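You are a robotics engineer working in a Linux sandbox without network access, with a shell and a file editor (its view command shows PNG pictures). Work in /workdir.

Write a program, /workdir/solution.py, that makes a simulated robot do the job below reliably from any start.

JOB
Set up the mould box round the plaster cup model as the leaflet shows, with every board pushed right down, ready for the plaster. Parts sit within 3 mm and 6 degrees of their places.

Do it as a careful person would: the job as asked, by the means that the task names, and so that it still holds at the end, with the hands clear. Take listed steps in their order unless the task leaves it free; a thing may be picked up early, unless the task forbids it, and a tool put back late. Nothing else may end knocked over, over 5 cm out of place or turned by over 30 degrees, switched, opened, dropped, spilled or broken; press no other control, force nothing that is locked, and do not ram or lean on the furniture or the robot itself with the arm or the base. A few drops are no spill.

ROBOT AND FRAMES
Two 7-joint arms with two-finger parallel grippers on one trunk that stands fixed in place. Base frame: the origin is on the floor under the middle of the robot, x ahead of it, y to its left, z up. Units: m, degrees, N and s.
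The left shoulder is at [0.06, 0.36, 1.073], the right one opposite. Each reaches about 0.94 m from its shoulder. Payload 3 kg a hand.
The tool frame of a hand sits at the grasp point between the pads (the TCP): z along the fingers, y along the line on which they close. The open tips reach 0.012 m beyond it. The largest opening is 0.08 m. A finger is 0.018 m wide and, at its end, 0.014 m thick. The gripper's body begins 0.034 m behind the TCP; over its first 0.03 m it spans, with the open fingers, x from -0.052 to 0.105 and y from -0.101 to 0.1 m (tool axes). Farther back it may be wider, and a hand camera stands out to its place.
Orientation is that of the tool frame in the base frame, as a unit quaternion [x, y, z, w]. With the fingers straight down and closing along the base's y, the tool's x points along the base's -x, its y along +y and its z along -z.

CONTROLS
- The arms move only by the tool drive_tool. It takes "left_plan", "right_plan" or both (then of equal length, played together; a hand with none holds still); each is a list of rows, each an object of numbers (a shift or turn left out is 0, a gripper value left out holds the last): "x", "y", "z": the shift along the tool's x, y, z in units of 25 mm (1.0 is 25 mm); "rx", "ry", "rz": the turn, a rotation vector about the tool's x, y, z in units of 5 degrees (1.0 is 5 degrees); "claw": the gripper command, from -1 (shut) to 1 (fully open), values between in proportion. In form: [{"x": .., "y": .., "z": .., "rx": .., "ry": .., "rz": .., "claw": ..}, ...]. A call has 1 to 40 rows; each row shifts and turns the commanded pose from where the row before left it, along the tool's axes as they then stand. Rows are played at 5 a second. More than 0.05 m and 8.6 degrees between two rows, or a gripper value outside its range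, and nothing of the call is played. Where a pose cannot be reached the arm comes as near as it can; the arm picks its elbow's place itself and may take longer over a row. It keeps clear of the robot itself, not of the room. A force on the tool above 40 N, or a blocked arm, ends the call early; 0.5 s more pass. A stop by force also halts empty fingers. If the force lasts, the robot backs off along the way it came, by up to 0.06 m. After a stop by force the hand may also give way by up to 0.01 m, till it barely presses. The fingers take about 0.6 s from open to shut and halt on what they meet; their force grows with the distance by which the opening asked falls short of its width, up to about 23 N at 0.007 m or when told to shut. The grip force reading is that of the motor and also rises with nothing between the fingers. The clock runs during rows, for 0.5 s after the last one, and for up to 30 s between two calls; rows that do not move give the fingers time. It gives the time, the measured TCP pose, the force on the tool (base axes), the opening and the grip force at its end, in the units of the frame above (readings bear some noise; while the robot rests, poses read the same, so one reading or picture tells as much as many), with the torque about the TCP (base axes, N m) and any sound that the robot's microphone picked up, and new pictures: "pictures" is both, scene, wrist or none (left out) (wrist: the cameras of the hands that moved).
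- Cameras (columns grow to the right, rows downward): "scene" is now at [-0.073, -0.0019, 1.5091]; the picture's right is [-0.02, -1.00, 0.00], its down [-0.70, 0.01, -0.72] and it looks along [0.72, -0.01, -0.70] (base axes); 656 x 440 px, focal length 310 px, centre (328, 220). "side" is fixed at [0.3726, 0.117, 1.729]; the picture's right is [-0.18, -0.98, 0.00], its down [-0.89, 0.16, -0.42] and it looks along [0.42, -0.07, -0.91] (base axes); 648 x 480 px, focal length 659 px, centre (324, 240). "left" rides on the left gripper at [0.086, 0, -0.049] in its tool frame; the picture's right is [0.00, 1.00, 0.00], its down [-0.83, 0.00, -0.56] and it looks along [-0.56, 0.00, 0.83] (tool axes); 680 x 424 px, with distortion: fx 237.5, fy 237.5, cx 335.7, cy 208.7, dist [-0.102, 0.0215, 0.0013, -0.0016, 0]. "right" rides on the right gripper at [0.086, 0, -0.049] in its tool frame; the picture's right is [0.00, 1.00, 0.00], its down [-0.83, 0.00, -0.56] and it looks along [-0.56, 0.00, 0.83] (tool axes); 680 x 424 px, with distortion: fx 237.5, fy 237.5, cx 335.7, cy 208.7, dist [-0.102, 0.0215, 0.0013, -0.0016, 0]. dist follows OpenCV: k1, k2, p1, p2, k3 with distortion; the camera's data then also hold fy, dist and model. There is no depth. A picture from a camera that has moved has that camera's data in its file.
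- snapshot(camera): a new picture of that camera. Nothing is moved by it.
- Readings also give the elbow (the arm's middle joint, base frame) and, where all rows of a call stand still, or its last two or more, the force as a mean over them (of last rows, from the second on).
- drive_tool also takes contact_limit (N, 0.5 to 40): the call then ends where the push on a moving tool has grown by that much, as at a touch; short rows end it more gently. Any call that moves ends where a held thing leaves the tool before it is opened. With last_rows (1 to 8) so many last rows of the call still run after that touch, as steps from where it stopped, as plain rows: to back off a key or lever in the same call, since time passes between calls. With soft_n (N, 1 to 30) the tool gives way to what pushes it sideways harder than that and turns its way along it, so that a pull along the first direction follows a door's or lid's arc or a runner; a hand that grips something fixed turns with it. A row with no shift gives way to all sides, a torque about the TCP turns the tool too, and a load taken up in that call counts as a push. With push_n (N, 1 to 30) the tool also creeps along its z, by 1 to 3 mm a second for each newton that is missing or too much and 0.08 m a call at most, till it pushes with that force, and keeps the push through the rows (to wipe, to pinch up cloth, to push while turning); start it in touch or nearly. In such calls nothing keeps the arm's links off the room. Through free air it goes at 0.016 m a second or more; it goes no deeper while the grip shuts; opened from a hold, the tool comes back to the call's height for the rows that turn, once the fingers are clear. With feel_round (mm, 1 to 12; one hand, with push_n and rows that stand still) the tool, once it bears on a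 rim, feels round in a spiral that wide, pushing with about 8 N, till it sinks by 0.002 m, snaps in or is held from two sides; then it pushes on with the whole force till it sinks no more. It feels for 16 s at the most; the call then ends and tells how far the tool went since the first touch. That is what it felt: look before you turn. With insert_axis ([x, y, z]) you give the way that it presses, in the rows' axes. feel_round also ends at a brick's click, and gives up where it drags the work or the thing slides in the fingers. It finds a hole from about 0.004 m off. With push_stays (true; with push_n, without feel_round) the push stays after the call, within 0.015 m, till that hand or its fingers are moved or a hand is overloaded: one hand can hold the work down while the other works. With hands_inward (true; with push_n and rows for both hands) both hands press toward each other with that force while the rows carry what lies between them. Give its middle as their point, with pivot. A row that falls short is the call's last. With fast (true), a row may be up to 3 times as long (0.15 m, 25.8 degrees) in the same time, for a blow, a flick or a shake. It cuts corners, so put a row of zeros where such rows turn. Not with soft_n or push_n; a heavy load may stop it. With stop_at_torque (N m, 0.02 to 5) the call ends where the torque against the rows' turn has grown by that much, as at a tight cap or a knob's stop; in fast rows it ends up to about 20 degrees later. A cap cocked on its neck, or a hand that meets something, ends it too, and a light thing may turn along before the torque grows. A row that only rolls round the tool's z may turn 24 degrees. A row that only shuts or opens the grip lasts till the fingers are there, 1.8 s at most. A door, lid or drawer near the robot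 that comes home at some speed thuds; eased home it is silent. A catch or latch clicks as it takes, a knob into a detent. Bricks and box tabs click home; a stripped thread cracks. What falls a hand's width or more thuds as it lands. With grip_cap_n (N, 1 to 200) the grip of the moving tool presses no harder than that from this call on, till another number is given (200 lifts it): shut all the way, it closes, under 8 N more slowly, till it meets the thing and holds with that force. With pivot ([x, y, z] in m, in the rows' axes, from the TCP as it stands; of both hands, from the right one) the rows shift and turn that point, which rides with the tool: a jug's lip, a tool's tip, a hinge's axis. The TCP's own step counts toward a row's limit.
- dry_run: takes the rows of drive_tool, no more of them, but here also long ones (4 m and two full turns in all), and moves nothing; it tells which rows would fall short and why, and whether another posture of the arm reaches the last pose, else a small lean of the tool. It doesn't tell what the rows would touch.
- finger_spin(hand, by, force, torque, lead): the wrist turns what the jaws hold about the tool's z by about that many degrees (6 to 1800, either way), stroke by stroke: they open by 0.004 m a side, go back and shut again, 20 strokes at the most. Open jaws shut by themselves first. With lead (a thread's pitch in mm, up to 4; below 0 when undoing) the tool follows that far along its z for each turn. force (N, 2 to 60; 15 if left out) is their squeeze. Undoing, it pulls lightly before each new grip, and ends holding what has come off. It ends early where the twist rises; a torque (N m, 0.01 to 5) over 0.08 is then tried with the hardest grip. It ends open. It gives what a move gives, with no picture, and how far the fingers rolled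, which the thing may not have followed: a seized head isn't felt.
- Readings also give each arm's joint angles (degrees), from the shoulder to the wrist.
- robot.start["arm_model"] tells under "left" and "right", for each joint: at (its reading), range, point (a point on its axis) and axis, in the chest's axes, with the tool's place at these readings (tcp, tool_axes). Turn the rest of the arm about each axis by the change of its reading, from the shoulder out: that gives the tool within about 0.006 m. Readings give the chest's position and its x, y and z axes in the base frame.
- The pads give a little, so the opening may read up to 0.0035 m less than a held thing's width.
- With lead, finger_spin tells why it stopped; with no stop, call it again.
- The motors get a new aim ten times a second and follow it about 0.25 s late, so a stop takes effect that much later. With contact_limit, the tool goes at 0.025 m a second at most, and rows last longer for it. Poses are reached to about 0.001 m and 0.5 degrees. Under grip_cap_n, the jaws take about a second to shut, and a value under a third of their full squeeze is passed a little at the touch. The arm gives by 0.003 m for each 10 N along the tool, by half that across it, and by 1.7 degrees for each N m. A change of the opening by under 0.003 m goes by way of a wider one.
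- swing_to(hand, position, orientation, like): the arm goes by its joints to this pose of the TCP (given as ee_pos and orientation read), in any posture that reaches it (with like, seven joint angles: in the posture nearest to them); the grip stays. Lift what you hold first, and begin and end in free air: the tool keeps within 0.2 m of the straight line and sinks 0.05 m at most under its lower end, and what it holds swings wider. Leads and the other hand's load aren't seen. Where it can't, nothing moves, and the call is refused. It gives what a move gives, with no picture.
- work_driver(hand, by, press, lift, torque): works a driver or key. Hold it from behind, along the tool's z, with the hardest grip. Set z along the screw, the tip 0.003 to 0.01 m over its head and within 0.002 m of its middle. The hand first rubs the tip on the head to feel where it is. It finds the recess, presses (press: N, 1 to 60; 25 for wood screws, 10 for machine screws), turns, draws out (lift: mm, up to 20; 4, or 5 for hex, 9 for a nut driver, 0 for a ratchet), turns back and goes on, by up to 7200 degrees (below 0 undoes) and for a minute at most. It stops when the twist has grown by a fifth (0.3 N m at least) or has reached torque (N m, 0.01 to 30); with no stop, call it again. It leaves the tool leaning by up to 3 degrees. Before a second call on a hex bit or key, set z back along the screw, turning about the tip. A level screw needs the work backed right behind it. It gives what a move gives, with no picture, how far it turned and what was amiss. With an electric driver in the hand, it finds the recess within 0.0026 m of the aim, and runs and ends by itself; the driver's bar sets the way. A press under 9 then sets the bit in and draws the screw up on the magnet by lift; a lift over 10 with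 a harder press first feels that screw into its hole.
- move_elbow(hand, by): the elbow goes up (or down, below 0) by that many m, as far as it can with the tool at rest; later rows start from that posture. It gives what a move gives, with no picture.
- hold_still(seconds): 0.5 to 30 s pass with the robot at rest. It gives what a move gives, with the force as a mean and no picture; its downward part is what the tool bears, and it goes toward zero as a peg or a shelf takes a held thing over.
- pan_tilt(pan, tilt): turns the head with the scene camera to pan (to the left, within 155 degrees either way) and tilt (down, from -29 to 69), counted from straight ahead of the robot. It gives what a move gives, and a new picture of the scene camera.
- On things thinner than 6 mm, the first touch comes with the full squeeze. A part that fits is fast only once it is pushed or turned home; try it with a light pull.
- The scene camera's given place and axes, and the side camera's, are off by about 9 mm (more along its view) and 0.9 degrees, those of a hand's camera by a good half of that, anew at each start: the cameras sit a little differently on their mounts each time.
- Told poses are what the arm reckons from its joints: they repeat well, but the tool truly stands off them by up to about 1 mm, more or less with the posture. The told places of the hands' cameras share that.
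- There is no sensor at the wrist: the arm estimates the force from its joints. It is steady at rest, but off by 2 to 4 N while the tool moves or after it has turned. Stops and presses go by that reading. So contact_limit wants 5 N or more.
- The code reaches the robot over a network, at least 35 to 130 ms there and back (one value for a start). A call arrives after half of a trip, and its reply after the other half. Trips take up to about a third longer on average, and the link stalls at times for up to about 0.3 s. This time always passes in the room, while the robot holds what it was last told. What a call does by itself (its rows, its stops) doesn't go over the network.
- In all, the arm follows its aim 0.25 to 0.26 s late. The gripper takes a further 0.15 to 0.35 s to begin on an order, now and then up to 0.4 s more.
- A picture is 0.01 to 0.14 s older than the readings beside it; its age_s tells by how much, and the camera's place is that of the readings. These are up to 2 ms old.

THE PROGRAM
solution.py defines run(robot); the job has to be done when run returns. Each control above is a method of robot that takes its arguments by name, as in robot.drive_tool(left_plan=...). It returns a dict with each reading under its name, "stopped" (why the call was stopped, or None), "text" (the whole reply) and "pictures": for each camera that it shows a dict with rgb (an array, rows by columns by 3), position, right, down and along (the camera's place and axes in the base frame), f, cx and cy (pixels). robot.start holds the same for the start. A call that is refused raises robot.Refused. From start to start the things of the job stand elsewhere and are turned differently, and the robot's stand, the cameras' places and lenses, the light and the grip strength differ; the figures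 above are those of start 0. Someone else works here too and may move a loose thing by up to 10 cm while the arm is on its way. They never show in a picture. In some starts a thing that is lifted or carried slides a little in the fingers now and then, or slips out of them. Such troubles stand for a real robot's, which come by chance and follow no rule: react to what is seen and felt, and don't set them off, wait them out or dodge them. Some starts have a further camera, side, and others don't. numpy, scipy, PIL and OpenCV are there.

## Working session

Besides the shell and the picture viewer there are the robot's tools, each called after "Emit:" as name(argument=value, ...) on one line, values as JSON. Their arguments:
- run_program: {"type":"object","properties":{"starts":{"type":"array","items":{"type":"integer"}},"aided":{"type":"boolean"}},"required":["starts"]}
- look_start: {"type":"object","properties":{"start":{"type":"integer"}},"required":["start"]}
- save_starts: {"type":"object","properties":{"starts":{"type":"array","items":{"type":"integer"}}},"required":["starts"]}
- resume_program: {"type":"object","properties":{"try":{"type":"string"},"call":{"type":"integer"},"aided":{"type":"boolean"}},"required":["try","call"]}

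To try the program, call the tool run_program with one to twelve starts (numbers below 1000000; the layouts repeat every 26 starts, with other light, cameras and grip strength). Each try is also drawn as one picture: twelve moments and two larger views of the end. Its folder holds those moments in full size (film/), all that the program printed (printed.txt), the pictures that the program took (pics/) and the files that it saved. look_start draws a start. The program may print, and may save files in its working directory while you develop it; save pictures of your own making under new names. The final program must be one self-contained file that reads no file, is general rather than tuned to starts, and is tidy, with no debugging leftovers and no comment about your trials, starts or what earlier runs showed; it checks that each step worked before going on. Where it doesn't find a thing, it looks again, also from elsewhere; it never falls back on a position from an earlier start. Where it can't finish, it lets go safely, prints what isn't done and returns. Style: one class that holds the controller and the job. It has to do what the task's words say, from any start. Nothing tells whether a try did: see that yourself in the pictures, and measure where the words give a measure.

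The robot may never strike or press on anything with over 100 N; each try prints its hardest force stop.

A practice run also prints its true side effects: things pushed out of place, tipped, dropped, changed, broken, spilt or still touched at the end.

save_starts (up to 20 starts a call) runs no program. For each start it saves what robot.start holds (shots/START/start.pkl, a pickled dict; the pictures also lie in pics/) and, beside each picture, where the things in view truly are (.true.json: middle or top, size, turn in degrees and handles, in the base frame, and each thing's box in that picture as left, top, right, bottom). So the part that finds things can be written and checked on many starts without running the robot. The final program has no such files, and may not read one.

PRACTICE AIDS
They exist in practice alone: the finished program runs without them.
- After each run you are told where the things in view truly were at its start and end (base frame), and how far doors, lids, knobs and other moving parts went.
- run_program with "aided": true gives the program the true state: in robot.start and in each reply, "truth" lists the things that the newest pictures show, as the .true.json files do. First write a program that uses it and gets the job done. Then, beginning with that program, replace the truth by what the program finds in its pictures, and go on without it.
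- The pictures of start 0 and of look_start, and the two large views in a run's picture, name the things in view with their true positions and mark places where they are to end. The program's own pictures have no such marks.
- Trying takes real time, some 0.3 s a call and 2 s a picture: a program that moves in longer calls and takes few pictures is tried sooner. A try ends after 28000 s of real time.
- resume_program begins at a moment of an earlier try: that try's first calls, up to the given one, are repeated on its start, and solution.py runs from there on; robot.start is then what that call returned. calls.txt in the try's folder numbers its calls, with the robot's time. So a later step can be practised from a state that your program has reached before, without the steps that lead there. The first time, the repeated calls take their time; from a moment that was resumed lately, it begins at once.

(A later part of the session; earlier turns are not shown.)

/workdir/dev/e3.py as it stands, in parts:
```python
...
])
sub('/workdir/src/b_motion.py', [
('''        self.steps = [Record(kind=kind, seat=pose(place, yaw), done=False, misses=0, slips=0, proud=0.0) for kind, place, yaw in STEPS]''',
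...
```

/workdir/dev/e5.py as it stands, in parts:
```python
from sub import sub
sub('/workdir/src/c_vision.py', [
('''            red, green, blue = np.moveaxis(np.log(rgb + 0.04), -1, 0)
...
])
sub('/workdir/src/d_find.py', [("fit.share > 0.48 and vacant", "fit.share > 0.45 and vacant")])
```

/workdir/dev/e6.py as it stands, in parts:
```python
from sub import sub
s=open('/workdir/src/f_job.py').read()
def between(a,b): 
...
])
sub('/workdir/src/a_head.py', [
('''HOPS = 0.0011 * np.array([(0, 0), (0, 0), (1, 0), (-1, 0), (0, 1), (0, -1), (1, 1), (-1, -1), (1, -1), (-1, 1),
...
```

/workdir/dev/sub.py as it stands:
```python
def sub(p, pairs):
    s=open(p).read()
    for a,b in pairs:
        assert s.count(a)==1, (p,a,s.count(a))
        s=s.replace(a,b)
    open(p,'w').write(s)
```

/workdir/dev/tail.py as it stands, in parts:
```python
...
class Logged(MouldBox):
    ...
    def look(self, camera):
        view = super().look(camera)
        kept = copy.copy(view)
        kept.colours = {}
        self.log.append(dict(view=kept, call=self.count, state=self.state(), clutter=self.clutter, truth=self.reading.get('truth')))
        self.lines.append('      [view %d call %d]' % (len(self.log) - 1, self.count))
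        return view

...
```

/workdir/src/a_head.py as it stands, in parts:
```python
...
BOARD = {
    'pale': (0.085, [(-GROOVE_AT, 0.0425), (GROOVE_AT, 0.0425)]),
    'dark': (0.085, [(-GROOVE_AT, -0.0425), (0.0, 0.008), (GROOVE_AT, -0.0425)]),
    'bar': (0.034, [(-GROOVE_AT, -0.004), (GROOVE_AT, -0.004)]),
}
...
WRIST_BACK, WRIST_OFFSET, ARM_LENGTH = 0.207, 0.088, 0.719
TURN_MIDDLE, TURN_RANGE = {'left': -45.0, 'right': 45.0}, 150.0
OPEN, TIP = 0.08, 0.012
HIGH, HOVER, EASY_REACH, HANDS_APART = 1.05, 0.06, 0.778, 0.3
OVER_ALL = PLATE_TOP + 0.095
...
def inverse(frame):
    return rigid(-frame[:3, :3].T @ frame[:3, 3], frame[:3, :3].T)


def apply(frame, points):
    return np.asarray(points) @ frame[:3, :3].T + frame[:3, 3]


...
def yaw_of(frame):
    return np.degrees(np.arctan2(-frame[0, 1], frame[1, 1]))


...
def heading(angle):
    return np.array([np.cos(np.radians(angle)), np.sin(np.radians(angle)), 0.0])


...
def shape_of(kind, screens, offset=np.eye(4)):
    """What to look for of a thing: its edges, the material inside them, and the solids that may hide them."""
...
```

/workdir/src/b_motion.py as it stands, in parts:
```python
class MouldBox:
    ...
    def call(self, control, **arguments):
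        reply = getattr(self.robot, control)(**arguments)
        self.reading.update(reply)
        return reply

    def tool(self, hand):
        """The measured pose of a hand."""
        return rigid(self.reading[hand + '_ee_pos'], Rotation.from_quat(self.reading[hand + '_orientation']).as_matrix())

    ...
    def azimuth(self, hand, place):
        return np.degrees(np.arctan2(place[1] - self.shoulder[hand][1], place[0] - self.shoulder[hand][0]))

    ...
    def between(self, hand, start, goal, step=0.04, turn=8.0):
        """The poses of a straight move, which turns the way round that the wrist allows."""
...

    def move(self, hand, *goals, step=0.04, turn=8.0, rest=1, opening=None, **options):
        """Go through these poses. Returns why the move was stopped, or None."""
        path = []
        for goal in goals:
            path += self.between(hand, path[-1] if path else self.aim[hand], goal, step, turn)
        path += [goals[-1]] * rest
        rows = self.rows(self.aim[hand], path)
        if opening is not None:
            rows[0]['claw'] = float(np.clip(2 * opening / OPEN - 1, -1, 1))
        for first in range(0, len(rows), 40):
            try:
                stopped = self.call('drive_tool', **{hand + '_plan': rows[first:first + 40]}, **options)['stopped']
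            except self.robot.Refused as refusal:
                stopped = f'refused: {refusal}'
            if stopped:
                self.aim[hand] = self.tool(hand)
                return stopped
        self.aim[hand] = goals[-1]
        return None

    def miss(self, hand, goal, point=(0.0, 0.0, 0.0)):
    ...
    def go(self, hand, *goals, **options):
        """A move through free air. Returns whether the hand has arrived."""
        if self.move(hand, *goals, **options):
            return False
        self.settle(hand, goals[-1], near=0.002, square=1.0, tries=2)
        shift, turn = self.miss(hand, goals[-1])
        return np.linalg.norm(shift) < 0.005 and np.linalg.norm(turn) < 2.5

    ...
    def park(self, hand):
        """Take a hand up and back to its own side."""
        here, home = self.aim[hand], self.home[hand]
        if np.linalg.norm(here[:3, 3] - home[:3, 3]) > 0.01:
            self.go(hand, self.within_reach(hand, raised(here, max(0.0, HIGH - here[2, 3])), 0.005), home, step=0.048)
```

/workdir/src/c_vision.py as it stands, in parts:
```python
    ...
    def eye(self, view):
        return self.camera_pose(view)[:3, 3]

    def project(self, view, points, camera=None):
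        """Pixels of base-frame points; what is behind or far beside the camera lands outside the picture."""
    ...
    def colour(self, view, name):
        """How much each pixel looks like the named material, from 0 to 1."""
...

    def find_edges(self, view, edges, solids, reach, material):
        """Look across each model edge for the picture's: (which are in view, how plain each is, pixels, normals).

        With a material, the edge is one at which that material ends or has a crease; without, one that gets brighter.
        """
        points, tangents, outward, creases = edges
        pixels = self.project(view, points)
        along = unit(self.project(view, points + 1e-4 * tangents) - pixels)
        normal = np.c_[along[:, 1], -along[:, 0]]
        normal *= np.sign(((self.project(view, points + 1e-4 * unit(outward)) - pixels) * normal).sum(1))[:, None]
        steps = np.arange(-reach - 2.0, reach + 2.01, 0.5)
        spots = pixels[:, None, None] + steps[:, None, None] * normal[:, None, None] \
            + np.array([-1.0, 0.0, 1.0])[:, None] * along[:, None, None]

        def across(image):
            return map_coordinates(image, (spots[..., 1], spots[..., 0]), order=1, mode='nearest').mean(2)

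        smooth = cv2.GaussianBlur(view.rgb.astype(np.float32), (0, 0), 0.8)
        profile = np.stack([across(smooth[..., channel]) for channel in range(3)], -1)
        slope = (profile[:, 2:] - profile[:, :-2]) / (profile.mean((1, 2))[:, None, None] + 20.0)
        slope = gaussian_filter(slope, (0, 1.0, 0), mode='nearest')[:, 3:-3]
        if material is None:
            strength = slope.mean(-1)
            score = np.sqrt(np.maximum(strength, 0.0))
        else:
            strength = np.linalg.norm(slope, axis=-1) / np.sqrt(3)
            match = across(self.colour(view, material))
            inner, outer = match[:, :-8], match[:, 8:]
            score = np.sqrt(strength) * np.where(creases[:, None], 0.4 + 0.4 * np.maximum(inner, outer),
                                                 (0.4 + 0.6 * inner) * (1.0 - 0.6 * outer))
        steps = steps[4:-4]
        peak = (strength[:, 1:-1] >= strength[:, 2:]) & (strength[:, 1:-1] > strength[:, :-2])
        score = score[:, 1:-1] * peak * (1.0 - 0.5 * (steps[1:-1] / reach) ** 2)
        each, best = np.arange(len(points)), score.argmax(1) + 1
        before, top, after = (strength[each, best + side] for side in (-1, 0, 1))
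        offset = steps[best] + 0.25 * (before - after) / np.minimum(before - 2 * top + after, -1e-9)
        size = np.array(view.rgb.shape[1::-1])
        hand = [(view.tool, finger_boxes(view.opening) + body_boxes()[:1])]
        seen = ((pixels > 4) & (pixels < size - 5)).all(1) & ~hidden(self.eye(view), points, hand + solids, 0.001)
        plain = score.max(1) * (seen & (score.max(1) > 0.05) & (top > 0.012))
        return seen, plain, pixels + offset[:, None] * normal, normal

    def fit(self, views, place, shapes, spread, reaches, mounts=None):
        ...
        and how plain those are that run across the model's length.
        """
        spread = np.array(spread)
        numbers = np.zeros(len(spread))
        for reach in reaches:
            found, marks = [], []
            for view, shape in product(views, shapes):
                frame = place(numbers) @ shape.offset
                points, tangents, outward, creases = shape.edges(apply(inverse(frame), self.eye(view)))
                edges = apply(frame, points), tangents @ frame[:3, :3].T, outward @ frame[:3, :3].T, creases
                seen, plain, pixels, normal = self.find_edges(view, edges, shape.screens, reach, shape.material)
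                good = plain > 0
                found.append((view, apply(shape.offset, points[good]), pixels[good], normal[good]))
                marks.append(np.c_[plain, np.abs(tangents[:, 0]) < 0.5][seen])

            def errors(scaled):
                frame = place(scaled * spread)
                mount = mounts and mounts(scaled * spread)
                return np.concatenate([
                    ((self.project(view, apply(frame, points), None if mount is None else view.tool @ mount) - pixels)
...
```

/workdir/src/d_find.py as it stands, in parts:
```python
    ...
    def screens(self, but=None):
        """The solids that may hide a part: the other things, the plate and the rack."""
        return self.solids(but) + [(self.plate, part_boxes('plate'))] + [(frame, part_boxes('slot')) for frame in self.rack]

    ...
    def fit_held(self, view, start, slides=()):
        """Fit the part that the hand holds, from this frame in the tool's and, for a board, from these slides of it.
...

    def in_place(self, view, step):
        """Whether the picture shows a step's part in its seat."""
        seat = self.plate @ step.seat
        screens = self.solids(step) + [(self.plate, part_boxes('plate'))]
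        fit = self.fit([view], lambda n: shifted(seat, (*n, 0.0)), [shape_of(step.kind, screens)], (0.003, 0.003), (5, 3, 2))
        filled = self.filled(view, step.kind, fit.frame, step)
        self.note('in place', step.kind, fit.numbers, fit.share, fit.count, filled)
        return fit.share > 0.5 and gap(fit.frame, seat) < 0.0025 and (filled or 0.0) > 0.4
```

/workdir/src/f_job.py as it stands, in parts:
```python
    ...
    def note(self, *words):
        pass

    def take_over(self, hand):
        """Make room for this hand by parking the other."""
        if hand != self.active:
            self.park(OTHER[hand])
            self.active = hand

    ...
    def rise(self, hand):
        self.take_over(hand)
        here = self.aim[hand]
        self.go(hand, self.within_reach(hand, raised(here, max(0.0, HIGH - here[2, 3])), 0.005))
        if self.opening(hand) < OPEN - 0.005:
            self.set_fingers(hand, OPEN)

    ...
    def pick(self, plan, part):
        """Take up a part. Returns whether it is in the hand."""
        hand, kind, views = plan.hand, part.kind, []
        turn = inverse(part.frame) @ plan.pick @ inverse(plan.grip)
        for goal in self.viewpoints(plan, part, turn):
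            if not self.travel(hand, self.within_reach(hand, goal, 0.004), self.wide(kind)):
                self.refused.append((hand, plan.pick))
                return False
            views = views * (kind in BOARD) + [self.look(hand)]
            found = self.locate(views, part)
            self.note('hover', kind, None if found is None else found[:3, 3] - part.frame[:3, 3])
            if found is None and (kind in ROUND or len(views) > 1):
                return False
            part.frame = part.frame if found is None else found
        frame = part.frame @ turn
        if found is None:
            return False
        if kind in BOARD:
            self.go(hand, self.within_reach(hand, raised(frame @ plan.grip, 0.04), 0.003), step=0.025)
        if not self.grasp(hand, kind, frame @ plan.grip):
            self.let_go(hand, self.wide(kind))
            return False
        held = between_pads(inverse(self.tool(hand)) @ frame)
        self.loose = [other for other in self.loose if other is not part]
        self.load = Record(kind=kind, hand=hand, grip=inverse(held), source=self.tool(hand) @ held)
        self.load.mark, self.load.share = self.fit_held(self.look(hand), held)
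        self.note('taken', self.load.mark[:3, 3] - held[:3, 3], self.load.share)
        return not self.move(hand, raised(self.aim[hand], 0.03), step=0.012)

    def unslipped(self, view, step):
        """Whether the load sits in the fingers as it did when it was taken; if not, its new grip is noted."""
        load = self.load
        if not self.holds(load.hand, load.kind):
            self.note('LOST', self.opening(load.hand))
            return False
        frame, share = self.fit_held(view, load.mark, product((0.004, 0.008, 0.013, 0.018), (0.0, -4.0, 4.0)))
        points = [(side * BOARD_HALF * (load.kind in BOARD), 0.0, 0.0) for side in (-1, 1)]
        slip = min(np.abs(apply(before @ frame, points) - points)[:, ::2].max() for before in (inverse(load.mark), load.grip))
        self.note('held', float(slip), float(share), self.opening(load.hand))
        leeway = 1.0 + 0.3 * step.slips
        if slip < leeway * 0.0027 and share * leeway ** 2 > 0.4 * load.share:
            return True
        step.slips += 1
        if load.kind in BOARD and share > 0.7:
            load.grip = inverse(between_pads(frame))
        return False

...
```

```bash
cd /workdir; cat dev/tail.py dev/drop_add.py dev/final_tail.py; cat build.sh; cat dev/sim.py; cat dev/mkresume.py; cat dev/nt.sh
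```

```text
import copy, pickle, time, traceback
np.set_printoptions(precision=4, suppress=True, linewidth=200)


class Logged(MouldBox):
    def __init__(self, robot):
        self.log, self.lines, self.count = [], [], 0
        super().__init__(robot)

    def state(self):
        return copy.deepcopy({k: v for k, v in vars(self).items() if k not in ('robot', 'log', 'lines', 'reading', 'clutter', 'table_map', 'backdrop', 'random', 'rng')})

    def call(self, control, **arguments):
        self.count += 1
        reply = super().call(control, **arguments)
        heard = [line for line in reply['text'].split('\n') if 'sound' in line or 'hear' in line]
        if reply.get('stopped') or heard:
            self.note('  !', control, (reply.get('stopped') or '')[:80], *heard, self.tool(self.active or 'left')[:3, 3])
        return reply

    def look(self, camera):
        view = super().look(camera)
        kept = copy.copy(view)
        kept.colours = {}
        self.log.append(dict(view=kept, call=self.count, state=self.state(), clutter=self.clutter, truth=self.reading.get('truth')))
        self.lines.append('      [view %d call %d]' % (len(self.log) - 1, self.count))
        return view

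    def note(self, *words):
        self.lines.append('%4d %6.1f ' % (self.count, self.reading['time']) + ' '.join('%.4f' % w if isinstance(w, float) else str(w) for w in words).replace('array', ''))


def logged_run(job, start):
    try:
        job.run()
    except Exception:
        print(traceback.format_exc()[-700:])
    pickle.dump(dict(start=dict(start), log=job.log, end=job.state(), backdrop=job.backdrop), open('log.pkl', 'wb'))
    open('notes.txt', 'w').write('\n'.join(job.lines) + '\n')


def run(robot):
    logged_run(Logged(robot), robot.start)


class Dropper(Logged):
    """Practice only: opens the fingers once, early in the carry of one part."""
    armed = False
    victim = None

    def move(self, hand, *goals, **options):
        if self.armed and self.load is not None and len(goals) > 3:
            self.armed = False
            path = []
            for goal in goals:
                path += self.between(hand, path[-1] if path else self.aim[hand], goal, 0.036, 8.0)
            k = int(min(self.rng.integers(1, 8), len(path) - 3))
            rows = self.rows(self.aim[hand], path)[:k + 3]
            rows[k]['claw'] = float(2 * (HOLD[self.load.kind][0] + 0.004) / OPEN - 1)
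            self.call('drive_tool', **{hand + '_plan': rows})
            self.set_fingers(hand, OPEN)
            self.set_fingers(hand, 0.0)
            self.aim[hand] = self.tool(hand)
            self.note('DROPPED', self.load.kind, k, len(path), self.aim[hand][:3, 3])
            return 'dropped'
        return super().move(hand, *goals, **options)

    def put(self, plan, step):
        if self.victim is None:
            self.rng = np.random.default_rng(int(self.robot.start['pictures']['left']['rgb'].sum()))
            self.victim = int(self.rng.choice([4, 6, 7, 8, 9, 10, 11], p=[.1, .1, .15, .15, .17, .17, .16]))
        if self.victim >= 0 and step is self.steps[self.victim]:
            self.armed, self.victim = True, -1
        return super().put(plan, step)

    def survey(self):
        views = super().survey()
        self.fruitless = (getattr(self, 'fruitless', 0) + 1) * bool(self.missing())
        if self.fruitless == 2:
            raise Stuck('gave up the search early')
        return views


def run(robot):
    logged_run(Dropper(robot), robot.start)


def run(robot):
    MouldBox(robot).run()
#!/bin/bash
# usage: build.sh [tail]   (default: the final tail)
cd /workdir
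cat src/*.py > /tmp/prog.py
cat /tmp/prog.py ${1:-dev/final_tail.py} > solution.py
python -m py_compile solution.py && wc -l solution.py
# a stand-in robot for catching plain coding errors: ideal moves, ideal vision
from off import *
import copy, random
class Fake:
    class Refused(Exception): pass
    def __init__(s,start):
        s.start=start; s.T={h:rigid(start[h+'_ee_pos'],Rotation.from_quat(start[h+'_orientation']).as_matrix()) for h in HANDS}; s.o={h:.08 for h in HANDS}; s.t=0; s.width=0; s.n=0
    def reply(s,stopped=None):
        r=dict(time=s.t,stopped=stopped,text='')
        for h in HANDS:
            r[h+'_ee_pos']=s.T[h][:3,3].copy(); r[h+'_orientation']=Rotation.from_matrix(s.T[h][:3,:3]).as_quat(); r[h+'_opening']=s.o[h]; r[h+'_ft_force']=[0,0,0]
        return r
    def drive_tool(s,left_plan=None,right_plan=None,**k):
        s.n+=1
        for h,plan in (('left',left_plan),('right',right_plan)):
            assert plan is None or 1<=len(plan)<=40
            for row in plan or []:
                sh=np.array([row.get(a,0) for a in 'xyz'])*.025; rv=np.radians(5*np.array([row.get('r'+a,0) for a in 'xyz']))
                assert np.linalg.norm(sh)<=.05 and np.degrees(np.linalg.norm(rv))<=8.6,(sh,rv)
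                s.T[h]=s.T[h]@nudge(np.r_[sh,rv]); s.t+=.2
                if 'claw' in row: s.o[h]=max((row['claw']+1)*.04,s.width if len(plan)==1 else 0)
        return s.reply()
class Ideal(MouldBox):
    quiet=False
    def note(s,*w):
        if not s.quiet: print('%6.1f'%s.robot.t,*['%.4f'%x if isinstance(x,float) else x for x in w])
    def look(s,h): return Record(tool=s.tool(h),camera=h)
    def locate(s,views,part): return part.frame
    def fit_held(s,view,start,*a): return (start@pose((.004,0,0)) if random.random()<.05 else start),1.0
    def follow_plate(s,*a): return True
    def in_place(s,*a): return True
    def get_ready(s): pass
    def survey(s):
        s.rise(s.active); s.note('survey')
        for st in s.steps:
            if not st.done and st.source is not None and not any(gap(p.frame,st.source)<.01 for p in s.loose): s.loose.append(Record(kind=st.kind,frame=st.source,stray=False))
    def grasp(s,hand,kind,goal):
        s.robot.width=HOLD[kind][0]; r=super().grasp(hand,kind,goal); s.robot.width=0; return r
    def move(s,hand,*goals,**o):
        if o.get('contact_limit')==10.0 and random.random()<.2: goals=(raised(goals[-1],.008),)
        return super().move(hand,*goals,**o)
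def make(run,start,i=None):
    L=Log(run,start); i=i or next(i for i,e in enumerate(L.log) if e['state']['loose'])
    m,_=L.at(i); r=Fake(L.start); j=Ideal(r)
    for k in ('mount','white','plate','leaflet','clutter','loose','middle'): setattr(j,k,getattr(m,k))
    for p in j.loose: p.stray=False
    return j
if __name__=='__main__':
    random.seed(1); j=make(sys.argv[1],sys.argv[2]); t=time.time(); j.run(); print(j.robot.t,j.robot.n,time.time()-t)
# usage: mkresume.py run start view [max_attempts] -> builds solution.py that goes on from that view with a survey; prints the call
from off import *
import base64, zlib
run, s, i = sys.argv[1], sys.argv[2], int(sys.argv[3]); most = int(sys.argv[4]) if len(sys.argv) > 4 else 99
L = Log(run, s); m, _ = L.at(i)
if m.backdrop is None: upgrade(L, m)
m.loose = [p for p in m.loose if not (p.kind == 'key' and getattr(p, 'stray', False))]
for p in m.loose: p.stray = getattr(p, 'stray', False)
if not os.environ.get('KEEP'): m.load = None
state = {k: v for k, v in vars(m).items() if k not in ('robot', 'reading', 'table_map', 'random', 'count', 'armed', 'dropped')}
start = {k: v for k, v in L.start.items() if k not in ('truth',)}
start['pictures'] = {c: {k: v for k, v in p.items() if k != 'rgb'} for c, p in start['pictures'].items()}
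blob = base64.b64encode(zlib.compress(pickle.dumps((start, state)))).decode()
extra = open(os.environ['EXTRA']).read() if os.environ.get('EXTRA') else ''
tail = open('tail.py').read() + f'''

class Resumed(Logged):
    tried = 0

    def get_ready(self):
        self.survey()

    def attempt(self, step):
        self.tried += 1
        if self.tried > {most}:
            raise Stuck('enough')
        return super().attempt(step)
{extra}


def run(robot):
    import base64, zlib
    start, state = pickle.loads(zlib.decompress(base64.b64decode("{blob}")))
    job = Resumed(Record(start=start))
    vars(job).update(state)
    job.robot = robot
    job.reading.update(robot.start)
    job.table_map = job.grid(job.middle, MAP_HALF, MAP_CELL, TABLE)
    logged_run(job, start)
'''
open('/tmp/resume_tail.py', 'w').write(tail)
os.system('/workdir/build.sh /tmp/resume_tail.py')
print('call', L.log[i]['call'])
#!/bin/bash
# usage: nt.sh run start [from-pattern] : the notes without the chatter
f=$(printf "/workdir/runs/%03d_start%s/notes.txt" $1 $2)
awk -v p="${3:-DROPPED}" '/\[view/{v=$2;next} $0~p{on=1} on{print "v" v, $0}' $f | grep -v " spot \| racked \| in place \| plate True\| held \| taken \| hover .* \[\| verified True\|force on the tool changed\|free fit" | sed 's/np.float64//g; s/  */ /g; s/\([0-9]\.[0-9][0-9][0-9]\)[0-9]*/\1/g' | cut -c1-${4:-260}
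```

```bash
cd /workdir/dev; cat t52.py; cat off.py; cat sub.py; ls ../runs | tr '\n' ' '
```

```text
from off import *
def edges(m,v,kind,frame):
    sh=shape_of('cup body' if kind=='cup' else kind,[]); F=v.tool@frame
    p,t,o,c=sh.edges(apply(inverse(frame),m.mount[v.camera][:3,3])); R=F[:3,:3].T
    seen,plain,px,n=m.find_edges(v,(apply(F,p),t@R,o@R,c),m.screens(),2,sh.material)
    return seen,plain,px,np.abs(t[:,0])<0.5
rows=[]
for run,ss in ((9,range(104,116)),(10,range(116,128)),(13,range(140,152))):
  for s in ss:
    L=Log(run,s); take=None
    notes=open(f'/workdir/runs/{run:03d}_start{s}/notes.txt').read().split('\n')
    held={}
    for a,b in zip(notes,notes[1:]):
        if '[view' in a and ' held ' in b: held[int(a.split()[1])]=float(b.split()[3])
    for i,e in enumerate(L.log):
        ld=e['state']['load']
        if ld is None or ld.kind not in BOARD: continue
        if not hasattr(ld,'mark'): take=i; ref=None; continue
        if i not in held: continue
        m,v=L.at(i)
        def tr(j):
            vv=L.log[j]['view']; c=apply(vv.tool@inverse(L.log[take]['state']['load'].grip),(0,0,BOARD[ld.kind][0]/2))
            T=[t for t in L.log[j]['truth'] if t['name']==NAME[ld.kind]]
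            if not T: return None
            t=min(T,key=lambda t:np.linalg.norm(t['centre']-c)); return np.r_[apply(inverse(vv.tool),t['centre']), t['foot_top_z'][1]-t['foot_top_z'][0]]
        a,b=tr(take),tr(i)
        if a is None or b is None: continue
        if ref is None:
            m0,v0=L.at(take); ref=edges(m0,v0,ld.kind,ld.mark)
        now=edges(m,v,ld.kind,ld.mark)
        if len(now[0])!=len(ref[0]): print('len',run,s,i); continue
        was=(ref[1]>0)&now[0]; again=(now[1]>0)&(np.linalg.norm(now[2]-ref[2],axis=1)<0.8)
        w=ref[1]*was
        rows.append((run,s,i,ld.kind,held[i]*1000,np.hypot(*(b-a)[[0,2]])*1000,(b-a)[3]*1000,(w*again)[ref[3]].sum()/max(w[ref[3]].sum(),1e-9),(w*again).sum()/w.sum(),int((was&ref[3]).sum())))
pickle.dump(rows,open('/tmp/slip.pkl','wb'))
print(len(rows))
for r in rows:
    if r[4]>2.5 or r[5]>2.2 or r[6]>2.5: print('%d %d v%d %s alarm %.1f true %.1f tall %.0f cross %.2f all %.2f n %d'%r)
ok=np.array([r[7:9] for r in rows if r[5]<1.5 and r[6]<2.5]); print(np.percentile(ok,[2,5,10,25,50],axis=0))
import os, sys, pickle, json, glob, time
os.system('cat /workdir/src/*.py > /tmp/prog.py')
sys.path.insert(0, '/tmp')
from prog import *
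np.set_printoptions(precision=4, suppress=True, linewidth=160)
STARTS = [0, 1, 4, 8, 11, 12, 14, 18, 20, 21, 22, 24]
def load(s, run='007'):
    log = pickle.load(open(f'/workdir/runs/{run}_start{s}/log.pkl', 'rb'))
    for v in log['views']: v.colours = {}
    m = MouldBox(Record(start=log['start']))
    return m, log
def truth(s):
    out = {}
    for f in glob.glob(f'/workdir/shots/{s%26}/pics/*.true.json'):
        for t in json.load(open(f))['things']:
            out[(t['name'], tuple(t['centre']))] = t
    return [t for t in out.values() if 'foot_top_z' in t]
def draw(m, view, pts, col=(255, 0, 255), img=None, sc=2):
    if img is None: img = cv2.resize(view.rgb, None, fx=sc, fy=sc, interpolation=cv2.INTER_CUBIC)
    for p in m.project(view, pts):
        q = (p + 0.5) * sc - 0.5
        if abs(q).max() < 1e4: cv2.circle(img, (int(round(q[0])), int(round(q[1]))), 1, col, -1)
    return img
def save(name, imgs, cols=2):
    h = max(i.shape[0] for i in imgs); w = max(i.shape[1] for i in imgs)
    W = np.zeros((h * ((len(imgs) + cols - 1) // cols), w * cols, 3), np.uint8)
    for k, i in enumerate(imgs):
        if i.ndim == 2: i = np.repeat((np.clip(i, 0, 1) * 255).astype(np.uint8)[..., None], 3, 2)
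        W[(k // cols) * h:(k // cols) * h + i.shape[0], (k % cols) * w:(k % cols) * w + i.shape[1]] = i
    cv2.imwrite(name, W[..., ::-1])
def loadcal(s):
    m, log = load(s)
    c = pickle.load(open('/workdir/dev/cal.pkl', 'rb'))[s]
    m.mount, m.white, m.plate = c['mount'], c['white'], c['plate']['left']
    return m, log

NAME = {'key': 'mould key', 'collar': 'pouring collar', 'cup': 'plaster cup model', 'ring': 'foot ring', 'pale': 'pale cottle board', 'dark': 'dark cottle board', 'bar': 'bridge bar'}
def true_parts(s):
    return [Record(kind=k, frame=pose((*t['centre'][:2], t['foot_top_z'][0]), t['yaw'] if k in BOARD else 0), seat=None) for k, n in NAME.items() for t in truth(s) if t['name'] == n]
class Log:
    def __init__(self, run, s):
        d = pickle.load(open(f'/workdir/runs/{int(run):03d}_start{s}/log.pkl', 'rb'))
        self.d, self.log, self.start = d, d['log'], d['start']
    def at(self, i):
        import copy
        e = self.log[i]; m = MouldBox(Record(start=self.start))
        vars(m).update(copy.deepcopy(e['state'])); m.clutter = e['clutter']
        if self.d.get('backdrop') is not None and m.middle is not None:
            m.table_map = m.grid(m.middle, MAP_HALF, MAP_CELL, TABLE); m.backdrop = self.d['backdrop'] if m.ground is not None else None
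        v = copy.copy(e['view']); v.colours = {}
        if v.tool is not None:
            h = v.camera
            m.reading[h + '_ee_pos'] = v.tool[:3, 3]; m.reading[h + '_orientation'] = Rotation.from_matrix(v.tool[:3, :3]).as_quat(); m.reading[h + '_opening'] = v.opening
        return m, v
def label(im, text):
    im = np.ascontiguousarray(im); cv2.putText(im, str(text), (4, 16), cv2.FONT_HERSHEY_SIMPLEX, 0.55, (255, 0, 255), 1, cv2.LINE_AA); return im
def overlay(m, v, kind, frame, solids=(), sc=4, pad=14, reach=2, shapes=None, box=None):
    P = []; im = cv2.resize(v.rgb, None, fx=sc, fy=sc, interpolation=cv2.INTER_CUBIC)
    im = (255 * (im / 255.0) ** 0.7).astype(np.uint8)
    for sh, mat in shapes or [(shape_of(kind, []).edges, shape_of(kind, []).material)]:
        p, tg, o, cr = sh(apply(inverse(frame), m.eye(v))); R = frame[:3, :3].T
        seen, good, px, nrm = m.find_edges(v, (apply(frame, p), tg @ R, o @ R, cr), list(solids), reach, mat)
        mp = m.project(v, apply(frame, p)); P.append(mp[seen])
        for q, col in [(q, (255, 0, 255)) for q in mp[seen]] + [(q, (0, 255, 0)) for q in px[good > 0]]:
            cv2.circle(im, tuple(((q + .5) * sc - .5).round().astype(int).tolist()), 1, col, -1)
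    P = np.vstack(P); lo = np.maximum(P.min(0) - pad, 0).astype(int) * sc; hi = (P.max(0) + pad).astype(int) * sc
    if box: lo, hi = np.array(box[:2]) * sc, np.array(box[2:]) * sc
    return im[lo[1]:hi[1], lo[0]:hi[0]]
def upgrade(L, m):
    """give a state from an older log what get_ready now notes"""
    m.random=np.random.default_rng(0); m.table_map=m.grid(m.middle,MAP_HALF,MAP_CELL,TABLE)
    i=next(j for j,e in enumerate(L.log) if e['state']['loose'])
    f,_=L.at(i); f.table_map=m.table_map
    f.note_surroundings([L.at(j)[1] for j in range(i-5,i)])
    m.rack,m.ground,m.backdrop=f.rack,f.ground,f.backdrop
    return f
def sub(p, pairs):
    s=open(p).read()
    for a,b in pairs:
        assert s.count(a)==1, (p,a,s.count(a))
        s=s.replace(a,b)
    open(p,'w').write(s)
003_start0 004_start8 005_start0 006_start0 007_start0 007_start1 007_start11 007_start12 007_start14 007_start18 007_start20 007_start21 007_start22 007_start24 007_start4 007_start8 008_start0 009_start104 009_start105 009_start106 009_start107 009_start108 009_start109 009_start110 009_start111 009_start112 009_start113 009_start114 009_start115 010_start116 010_start117 010_start118 010_start119 010_start120 010_start121 010_start122 010_start123 010_start124 010_start125 010_start126 010_start127 011_start128 011_start129 011_start130 011_start131 011_start132 011_start133 011_start134 011_start135 011_start136 011_start137 011_start138 011_start139 012_start139 013_start140 013_start141 013_start142 013_start143 013_start144 013_start145 013_start146 013_start147 013_start148 013_start149 013_start150 013_start151 014_start148 015_start143 
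```

```bash
cd /workdir/dev; grep -h " held " ../runs/009_start104/notes.txt | head -3; grep -h " held " ../runs/010_start116/notes.txt | head -3
sed -i 's/for run,ss in ((9,range(104,116)),(10/for run,ss in ((10/' t52.py; time python t52.py
```

```text
  52   88.8 held [-0.0001  0.0002] 1.0000 0.0180
  54   90.5 held [0.     0.0001] 0.9630 0.0180
  60   96.8 held [0.0003 0.    ] 0.9630 0.0180
  55   99.3 held 0.0016 0.8400 0.0173
  57  101.2 held 0.0019 1.0000 0.0173
  73  124.6 held 0.0001 1.0000 0.0173
327
10 116 v70 pale alarm 3.4 true 3.1 tall 1 cross 0.60 all 0.45 n 95
10 116 v90 dark alarm 3.5 true 4.7 tall 1 cross 0.38 all 0.23 n 56
10 118 v96 bar alarm 11.4 true 0.6 tall 1 cross 0.85 all 0.75 n 29
10 118 v100 bar alarm 12.1 true 0.2 tall 1 cross 0.88 all 0.77 n 23
10 118 v104 bar alarm 10.0 true 1.1 tall 1 cross 0.85 all 0.78 n 24
10 118 v108 bar alarm 3.7 true 0.3 tall 0 cross 0.83 all 0.82 n 27
10 120 v67 pale alarm 2.0 true 1.6 tall 4 cross 0.37 all 0.42 n 88
10 120 v94 bar alarm 3.8 true 1.0 tall 0 cross 0.80 all 0.87 n 42
10 120 v98 bar alarm 3.0 true 1.2 tall 0 cross 0.76 all 0.82 n 42
10 120 v99 bar alarm 2.7 true 1.3 tall 0 cross 0.76 all 0.83 n 42
10 121 v94 pale alarm 3.9 true 14.4 tall 1 cross 0.17 all 0.13 n 90
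10 121 v113 pale alarm 11.3 true 6.2 tall 29 cross 0.10 all 0.11 n 97
10 122 v78 pale alarm 2.2 true 0.8 tall 4 cross 0.34 all 0.53 n 77
10 123 v121 bar alarm 10.1 true 4.3 tall 11 cross 0.44 all 0.50 n 29
10 124 v90 dark alarm 7.7 true 6.0 tall 3 cross 0.30 all 0.26 n 66
10 125 v86 pale alarm 1.8 true 0.8 tall 3 cross 0.65 all 0.64 n 100
10 125 v110 dark alarm 5.6 true 3.4 tall 3 cross 0.75 all 0.69 n 63
10 125 v117 dark alarm 2.2 true 1.0 tall 5 cross 0.25 all 0.54 n 63
10 125 v118 dark alarm 1.1 true 0.5 tall 3 cross 0.26 all 0.54 n 63
10 125 v120 dark alarm 2.9 true 1.5 tall 5 cross 0.36 all 0.55 n 63
10 125 v121 dark alarm 1.5 true 1.0 tall 3 cross 0.22 all 0.52 n 63
10 125 v122 dark alarm 1.6 true 1.0 tall 3 cross 0.58 all 0.73 n 63
10 125 v149 dark alarm 1.4 true 0.7 tall 3 cross 0.44 all 0.59 n 59
10 126 v87 dark alarm 8.3 true 5.7 tall 5 cross 0.43 all 0.34 n 56
10 126 v91 dark alarm 7.5 true 5.6 tall 5 cross 0.36 all 0.37 n 57
10 126 v110 dark alarm 5.3 true 4.5 tall 3 cross 0.47 all 0.47 n 57
13 141 v120 dark alarm 5.5 true 0.4 tall 1 cross 0.62 all 0.71 n 61
13 141 v129 dark alarm 5.9 true 0.9 tall 1 cross 0.75 all 0.83 n 61
13 141 v138 dark alarm 5.1 true 0.1 tall 1 cross 0.73 all 0.74 n 77
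13 147 v78 pale alarm 1.8 true 1.1 tall 3 cross 0.78 all 0.87 n 75
13 147 v79 pale alarm 1.5 true 1.1 tall 3 cross 0.67 all 0.74 n 75
13 149 v90 pale alarm 1.4 true 1.0 tall 3 cross 0.35 all 0.55 n 60
13 149 v91 pale alarm 1.6 true 0.7 tall 4 cross 0.37 all 0.56 n 60
13 149 v97 dark alarm 6.0 true 0.8 tall 0 cross 0.71 all 0.81 n 52
13 149 v106 dark alarm 6.0 true 1.0 tall 1 cross 0.68 all 0.75 n 56
13 149 v115 dark alarm 6.0 true 0.4 tall 1 cross 0.90 all 0.88 n 57
13 149 v126 dark alarm 6.1 true 1.0 tall 1 cross 0.94 all 0.95 n 50
13 149 v135 dark alarm 5.8 true 0.1 tall 0 cross 0.76 all 0.79 n 61
13 149 v136 dark alarm 5.8 true 0.8 tall 1 cross 0.90 all 0.81 n 61
13 149 v145 dark alarm 5.9 true 0.4 tall 0 cross 0.97 all 0.92 n 48
13 149 v162 bar alarm 5.1 true 1.3 tall 1 cross 0.83 all 0.89 n 26
13 149 v171 bar alarm 4.5 true 0.7 tall 0 cross 0.84 all 0.86 n 25
13 149 v180 bar alarm 4.9 true 1.2 tall 0 cross 0.55 all 0.74 n 31
13 149 v189 bar alarm 4.1 true 0.6 tall 1 cross 0.72 all 0.83 n 30
[[0.3115 0.4982]
 [0.456  0.549 ]
 [0.5038 0.6299]
 [0.6206 0.7201]
 [0.7556 0.8075]]
real	0m18.709s
user	0m15.044s
sys	0m2.420s
```

```bash
cd /workdir/dev; cp -r ../src /tmp/src_before_ctx; cat > /tmp/e1.py <<'EOF'
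import sys; sys.path.insert(0,'/workdir/dev')
from sub import sub
S='/workdir/src/'
sub(S+'c_vision.py',[
('''    def find_edges(self, view, edges, solids, reach, material):
        """Look across each model edge for the picture's: (which are in view, how plain each is, pixels, normals).

        With a material, the edge is one at which that material ends or has a crease; without, one that gets brighter.
        """
        points, tangents, outward, creases = edges
        pixels = self.project(view, points)
''','''    def find_edges(self, view, frame, edges, shape, reach):
        """Look across each edge of a model for the picture's: (which are in view, how plain each is, pixels, normals).

        If the shape has a material, the edge is one at which that ends or has a crease; if not, one that gets brighter.
        """
        points, tangents, outward, creases = edges
        points, tangents, outward = apply(frame, points), tangents @ frame[:3, :3].T, outward @ frame[:3, :3].T
        pixels = self.project(view, points)
'''),
('        if material is None:\n','        if shape.material is None:\n'),
('match = across(self.colour(view, material))','match = across(self.colour(view, shape.material))'),
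('points, hand + solids, 0.001)','points, hand + shape.screens, 0.001)'),
('''                points, tangents, outward, creases = shape.edges(apply(inverse(frame), self.eye(view)))
                edges = apply(frame, points), tangents @ frame[:3, :3].T, outward @ frame[:3, :3].T, creases
                seen, plain, pixels, normal = self.find_edges(view, edges, shape.screens, reach, shape.material)
''','''                points, tangents, *_ = edges = shape.edges(apply(inverse(frame), self.eye(view)))
                seen, plain, pixels, normal = self.find_edges(view, frame, edges, shape, reach)
'''),
])
sub(S+'d_find.py',[
('''    def in_place(self, view, step):''','''    def unchanged(self, view):
        """The share of the load's edges that are just where the picture showed them when it was taken."""
        load, shape = self.load, shape_of(self.load.kind, self.screens())
        edges = shape.edges(apply(inverse(load.mark), self.mount[load.hand][:3, 3]))
        (_, weight, before, _), (seen, plain, pixels, _) = (self.find_edges(each, each.tool @ load.mark, edges, shape, 2)
                                                            for each in (load.view, view))
        again = (plain > 0) & (np.linalg.norm(pixels - before, axis=1) < 0.8)
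        return weight[again].sum() / max(weight[seen].sum(), 1e-6)

    def in_place(self, view, step):'''),
])
sub(S+'f_job.py',[
('''        self.load = Record(kind=kind, hand=hand, grip=inverse(held), source=self.tool(hand) @ held)
        self.load.mark, self.load.share = self.fit_held(self.look(hand), held)
''','''        self.load = Record(kind=kind, hand=hand, grip=inverse(held), source=self.tool(hand) @ held, view=self.look(hand))
        self.load.mark, self.load.share = self.fit_held(self.load.view, held)
'''),
('''        frame, share = self.fit_held(view, load.mark,''','''        if load.kind in BOARD and self.unchanged(view) > 0.68:
            return True
        frame, share = self.fit_held(view, load.mark,'''),
])
sub(S+'b_motion.py',[
('''    def move(self, hand, *goals, step=0.04, turn=8.0, rest=1, opening=None, **options):
        """Go through these poses. Returns why the move was stopped, or None."""
        path = []
        for goal in goals:
            path += self.between(hand, path[-1] if path else self.aim[hand], goal, step, turn)
        path += [goals[-1]] * rest
        rows = self.rows(self.aim[hand], path)
        if opening is not None:
            rows[0]['claw'] = float(np.clip(2 * opening / OPEN - 1, -1, 1))
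        for first in range(0, len(rows), 40):
            try:
                stopped = self.call('drive_tool', **{hand + '_plan': rows[first:first + 40]}, **options)['stopped']
            except self.robot.Refused as refusal:
                stopped = f'refused: {refusal}'
            if stopped:
                self.aim[hand] = self.tool(hand)
                return stopped
        self.aim[hand] = goals[-1]
        return None
''','''    def path(self, hand, goals, step, turn=8.0):
        poses = [self.aim[hand]]
        for goal in goals:
            poses += self.between(hand, poses[-1], goal, step, turn)
        return poses[1:]

    def reachable(self, hand, *goals):
        """Whether the arm could go through these poses from where it is."""
        rows = self.rows(self.aim[hand], self.path(hand, goals, 0.3, 30.0))
        reply = self.call('dry_run', **{hand + '_plan': rows})
        return not reply['stopped'] and 'short' not in reply['text']

    def move(self, hand, *goals, step=0.04, rest=1, opening=None, leg=40, **options):
        """Go through these poses, so many rows at a time. Returns why the move was stopped, or None."""
        rows = self.rows(self.aim[hand], self.path(hand, goals, step) + [goals[-1]] * rest)
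        if opening is not None:
            rows[0]['claw'] = float(np.clip(2 * opening / OPEN - 1, -1, 1))
        for first in range(0, len(rows), leg):
            if first and not options:
                self.raise_elbow(hand)
            stopped = self.call('drive_tool', **{hand + '_plan': rows[first:first + leg]}, **options)['stopped']
            if stopped:
                self.aim[hand] = self.tool(hand)
                return stopped
        self.aim[hand] = goals[-1]
        return None

    def by_wall(self, hand):
        """Whether this arm may be close to a wall; the leaflet stands in front of one."""
        return self.leaflet is None or (self.leaflet[:3, 3] - self.shoulder[hand]) @ heading(yaw_of(self.leaflet)) < 0.15

    def raise_elbow(self, hand):
        """Take the elbow back up if it has swung out sideways."""
        across = heading(self.azimuth(hand, apply(self.tool(hand), (0.0, 0.0, -WRIST_BACK))) + 90.0)
        aside = (self.reading[hand + '_elbow'] - self.shoulder[hand]) @ across
        if abs(aside) > (0.045 if self.by_wall(hand) else 0.09):
            self.call('move_elbow', hand=hand, by=0.2)
            self.note('elbow', hand, float(aside), float((self.reading[hand + '_elbow'] - self.shoulder[hand]) @ across), self.reading[hand + '_joint angles'])
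'''),
('''        reply = getattr(self.robot, control)(**arguments)
        self.reading.update(reply)
''','''        try:
            reply = getattr(self.robot, control)(**arguments)
        except self.robot.Refused as refusal:
            reply = {'stopped': f'refused: {refusal}', 'text': ''}
        self.reading.update(reply)
'''),
('''        if self.move(hand, *goals, **options):
            return False
''','''        if self.move(hand, *goals, leg=3 if self.by_wall(hand) else 12, **options):
            return False
        self.raise_elbow(hand)
'''),
('''0.005), home, step=0.048)
''','''0.005), home, step=0.048)
        if self.wound(hand):
            self.call('swing_to', hand=hand, position=home[:3, 3].tolist(), like=EASY_POSTURE,
                      orientation=Rotation.from_matrix(home[:3, :3]).as_quat().tolist())
            self.aim[hand] = self.tool(hand)
            self.note('swung', hand, self.reading[hand + '_joint angles'])

    def wound(self, hand):
        """Whether the shoulder has turned so far round that its stops would be in the way."""
        return abs(self.reading[hand + '_joint angles'][0]) > 100.0
'''),
])
sub(S+'f_job.py',[
('''        self.take_over(hand)
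        here = self.aim[hand]
''','''        self.take_over(hand)
        if self.wound(hand):
            self.park(hand)
        here = self.aim[hand]
'''),
])
sub(S+'a_head.py',[("OPEN, TIP = 0.08, 0.012\n","EASY_POSTURE = [0.0, -30.0, 0.0, 150.0, 0.0, 60.0, 0.0]\nOPEN, TIP = 0.08, 0.012\n")])
sub('/workdir/dev/off.py',[("m.find_edges(v, (apply(frame, p), tg @ R, o @ R, cr), list(solids), reach, mat)","m.find_edges(v, frame, (p, tg, o, cr), Record(screens=list(solids), material=mat), reach)")])
sub('/workdir/dev/tail.py',[
("        return copy.deepcopy({k: v for k, v in vars(self).items() if k not in (","        load = self.load and Record(**{k: v for k, v in vars(self.load).items() if k != 'view'})\n        return copy.deepcopy({k: v for k, v in dict(vars(self), load=load).items() if k not in ("),
("self.tool(self.active or 'left')[:3, 3])","self.tool(self.active or 'left')[:3, 3], self.reading[(self.active or 'left') + '_joint angles'])"),
("truth=self.reading.get('truth')))","truth=self.reading.get('truth'), elbow=self.reading[camera + '_elbow'], joints=self.reading[camera + '_joint angles']))"),
])
EOF
python /tmp/e1.py; cat ../runs/014_start148/printed.txt | head -60; cat ../runs/015_start143/printed.txt | head -40
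```

```text
start [ 0.7237 -0.1302  0.839 ] elbow [ 0.356  -0.4241  1.197 ] [-24.6  58.2  52.   92.2 -45.5  48.6 -34.9] [-0.6  0.9  0. ]
 [ 0.7235 -0.1308  0.9096] elbow [ 0.339 -0.429  1.228] [-27.8  52.9  57.5  92.7 -42.1  54.4 -35.8] [-1.6 -0.8 -1.2]
 [ 0.7236 -0.1302  0.9798] elbow [ 0.3219 -0.4249  1.2561] [-29.4  47.7  61.3  90.8 -37.2  60.4 -37.6] [-1.  -0.3 -0.8]
 [ 0.7233 -0.13    1.0506] elbow [ 0.3101 -0.4201  1.2738] [-30.6  44.5  65.8  86.3 -34.3  67.9 -38.6] [-0.1  0.   0.2]
 [ 0.6955 -0.1526  1.0514] elbow [ 0.28   -0.435   1.3022] [-38.2  38.2  68.2  96.4 -31.7  63.6 -32.1] [-1.7  0.3 -0.3]
stopped in row 2 (right hand): the arm was blocked; the commanded pose is now the measured one [ 0.6737 -0.1723  1.0539] elbow [ 0.2518 -0.4411  1.324 ] [-44.8  32.8  71.  103.5 -29.1  60.4 -28.2] [-2.5  0.9 -0.9]
elbow 0.05 None [ 0.6734 -0.172   1.0541] elbow [ 0.2169 -0.3441  1.3589] [ -6.5  14.8  24.  104.9   0.4  55.2 -46.7] [-0.9 -0.7  0.2]
elbow 0.1 None [ 0.6734 -0.172   1.0542] elbow [ 0.2169 -0.3441  1.3589] [ -6.5  14.9  24.  104.9   0.3  55.2 -46.6] [ 1.  -1.5  1.3]
elbow 0.3 None [ 0.6734 -0.172   1.0541] elbow [ 0.2169 -0.3441  1.3589] [ -6.5  14.9  24.  104.9   0.3  55.2 -46.6] [ 0.9 -1.5  1.2]
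time: 238.5
left_ee_pos: [0.4201, 0.3809, 1.0693]
left_orientation: [0.0, 1.0, -0.001, 0.001]
left_ft_force: [2.3, 2.2, 0.5]
left_moment: [0.09, 0.11, -0.01]
left_opening: 0.08
left_grip_force: 0.0
left_joint angles: [1.2, -33.7, -4.2, 151.3, -2.5, 62.2, -1.1]
left_elbow: [-0.0472, 0.3678, 1.3819]
r
[149.8, -79.7, -104.9, 89.5, -79.3, 75.2, 34.2] [0.3722, -0.4489, 1.1089]
DRY {'every row is in reach': ''} None every row is in reach
drive_tool 4 [ 0.6963 -0.1076  0.8503] 22.260026747308203 elbow [ 0.3691 -0.452   1.123 ] [ 149.1  -77.5 -103.    90.   -77.4   77.1   34. ] None 
goal [0.7164 0.0674 0.8936] 96.33306685492099 0.011076092044183684 63.26691018133036
DRY {'right hand would fall short': 'row 9, 10, 11, 12, 13 (row 9: joint 1 at its end (1 is at the shoulder); short by 0.009 m and 4.0 degrees; another posture of the arm reaches the last pose)'} None right hand would fall short: row 9, 10, 11, 12, 13 (row 9: joint 1 at its end (1 is at the shoulder); short by 0.009 m and 4.0 degrees; another posture of the arm reaches the last pose)
drive_tool 17 [ 0.7071 -0.0125  0.8943] 62.9298038326812 elbow [ 0.386 -0.37   1.09 ] [163.6 -87.  -89.8  74.3 -87.1  90.6  -4.9] None 
DRY {'right hand would fall short': 'row 1, 2, 3, 4, 5 (row 1: joint 1 at its end (1 is at the shoulder); short by 0.016 m and 7.0 degrees; another posture of the arm reaches the last pose)'} None right hand would fall short: row 1, 2, 3, 4, 5 (row 1: joint 1 at its end (1 is at the shoulder); short by 0.016 m and 7.0 degrees; another posture of the arm reaches the last pose)
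drive_tool 6 [ 0.707  -0.0123  0.8943] 62.77272102180462 elbow [ 0.386 -0.37   1.09 ] [163.6 -87.  -89.8  74.3 -87.1  90.6  -4.9] None 
DRY {'right hand would fall short': 'row 1, 2, 3, 4, 5 (row 1: joint 1 at its end (1 is at the shoulder); short by 0.016 m and 6.0 degrees; another posture of the arm reaches the last pose)'} None right hand would fall short: row 1, 2, 3, 4, 5 (row 1: joint 1 at its end (1 is at the shoulder); short by 0.016 m and 6.0 degrees; another posture of the arm reaches the last pose)
drive_tool 6 [ 0.7079 -0.0121  0.8943] 63.34309982901226 elbow [ 0.3859 -0.369   1.0859] [163.8 -88.1 -88.5  74.  -88.5  91.4  -5.5] None 
False
snapshot 0 [ 0.7079 -0.0121  0.8943] 63.34309982901226 elbow [ 0.3859 -0.369   1.0859] [163.8 -88.1 -88.5  74.  -88.5  91.4  -5.5] None taken
```

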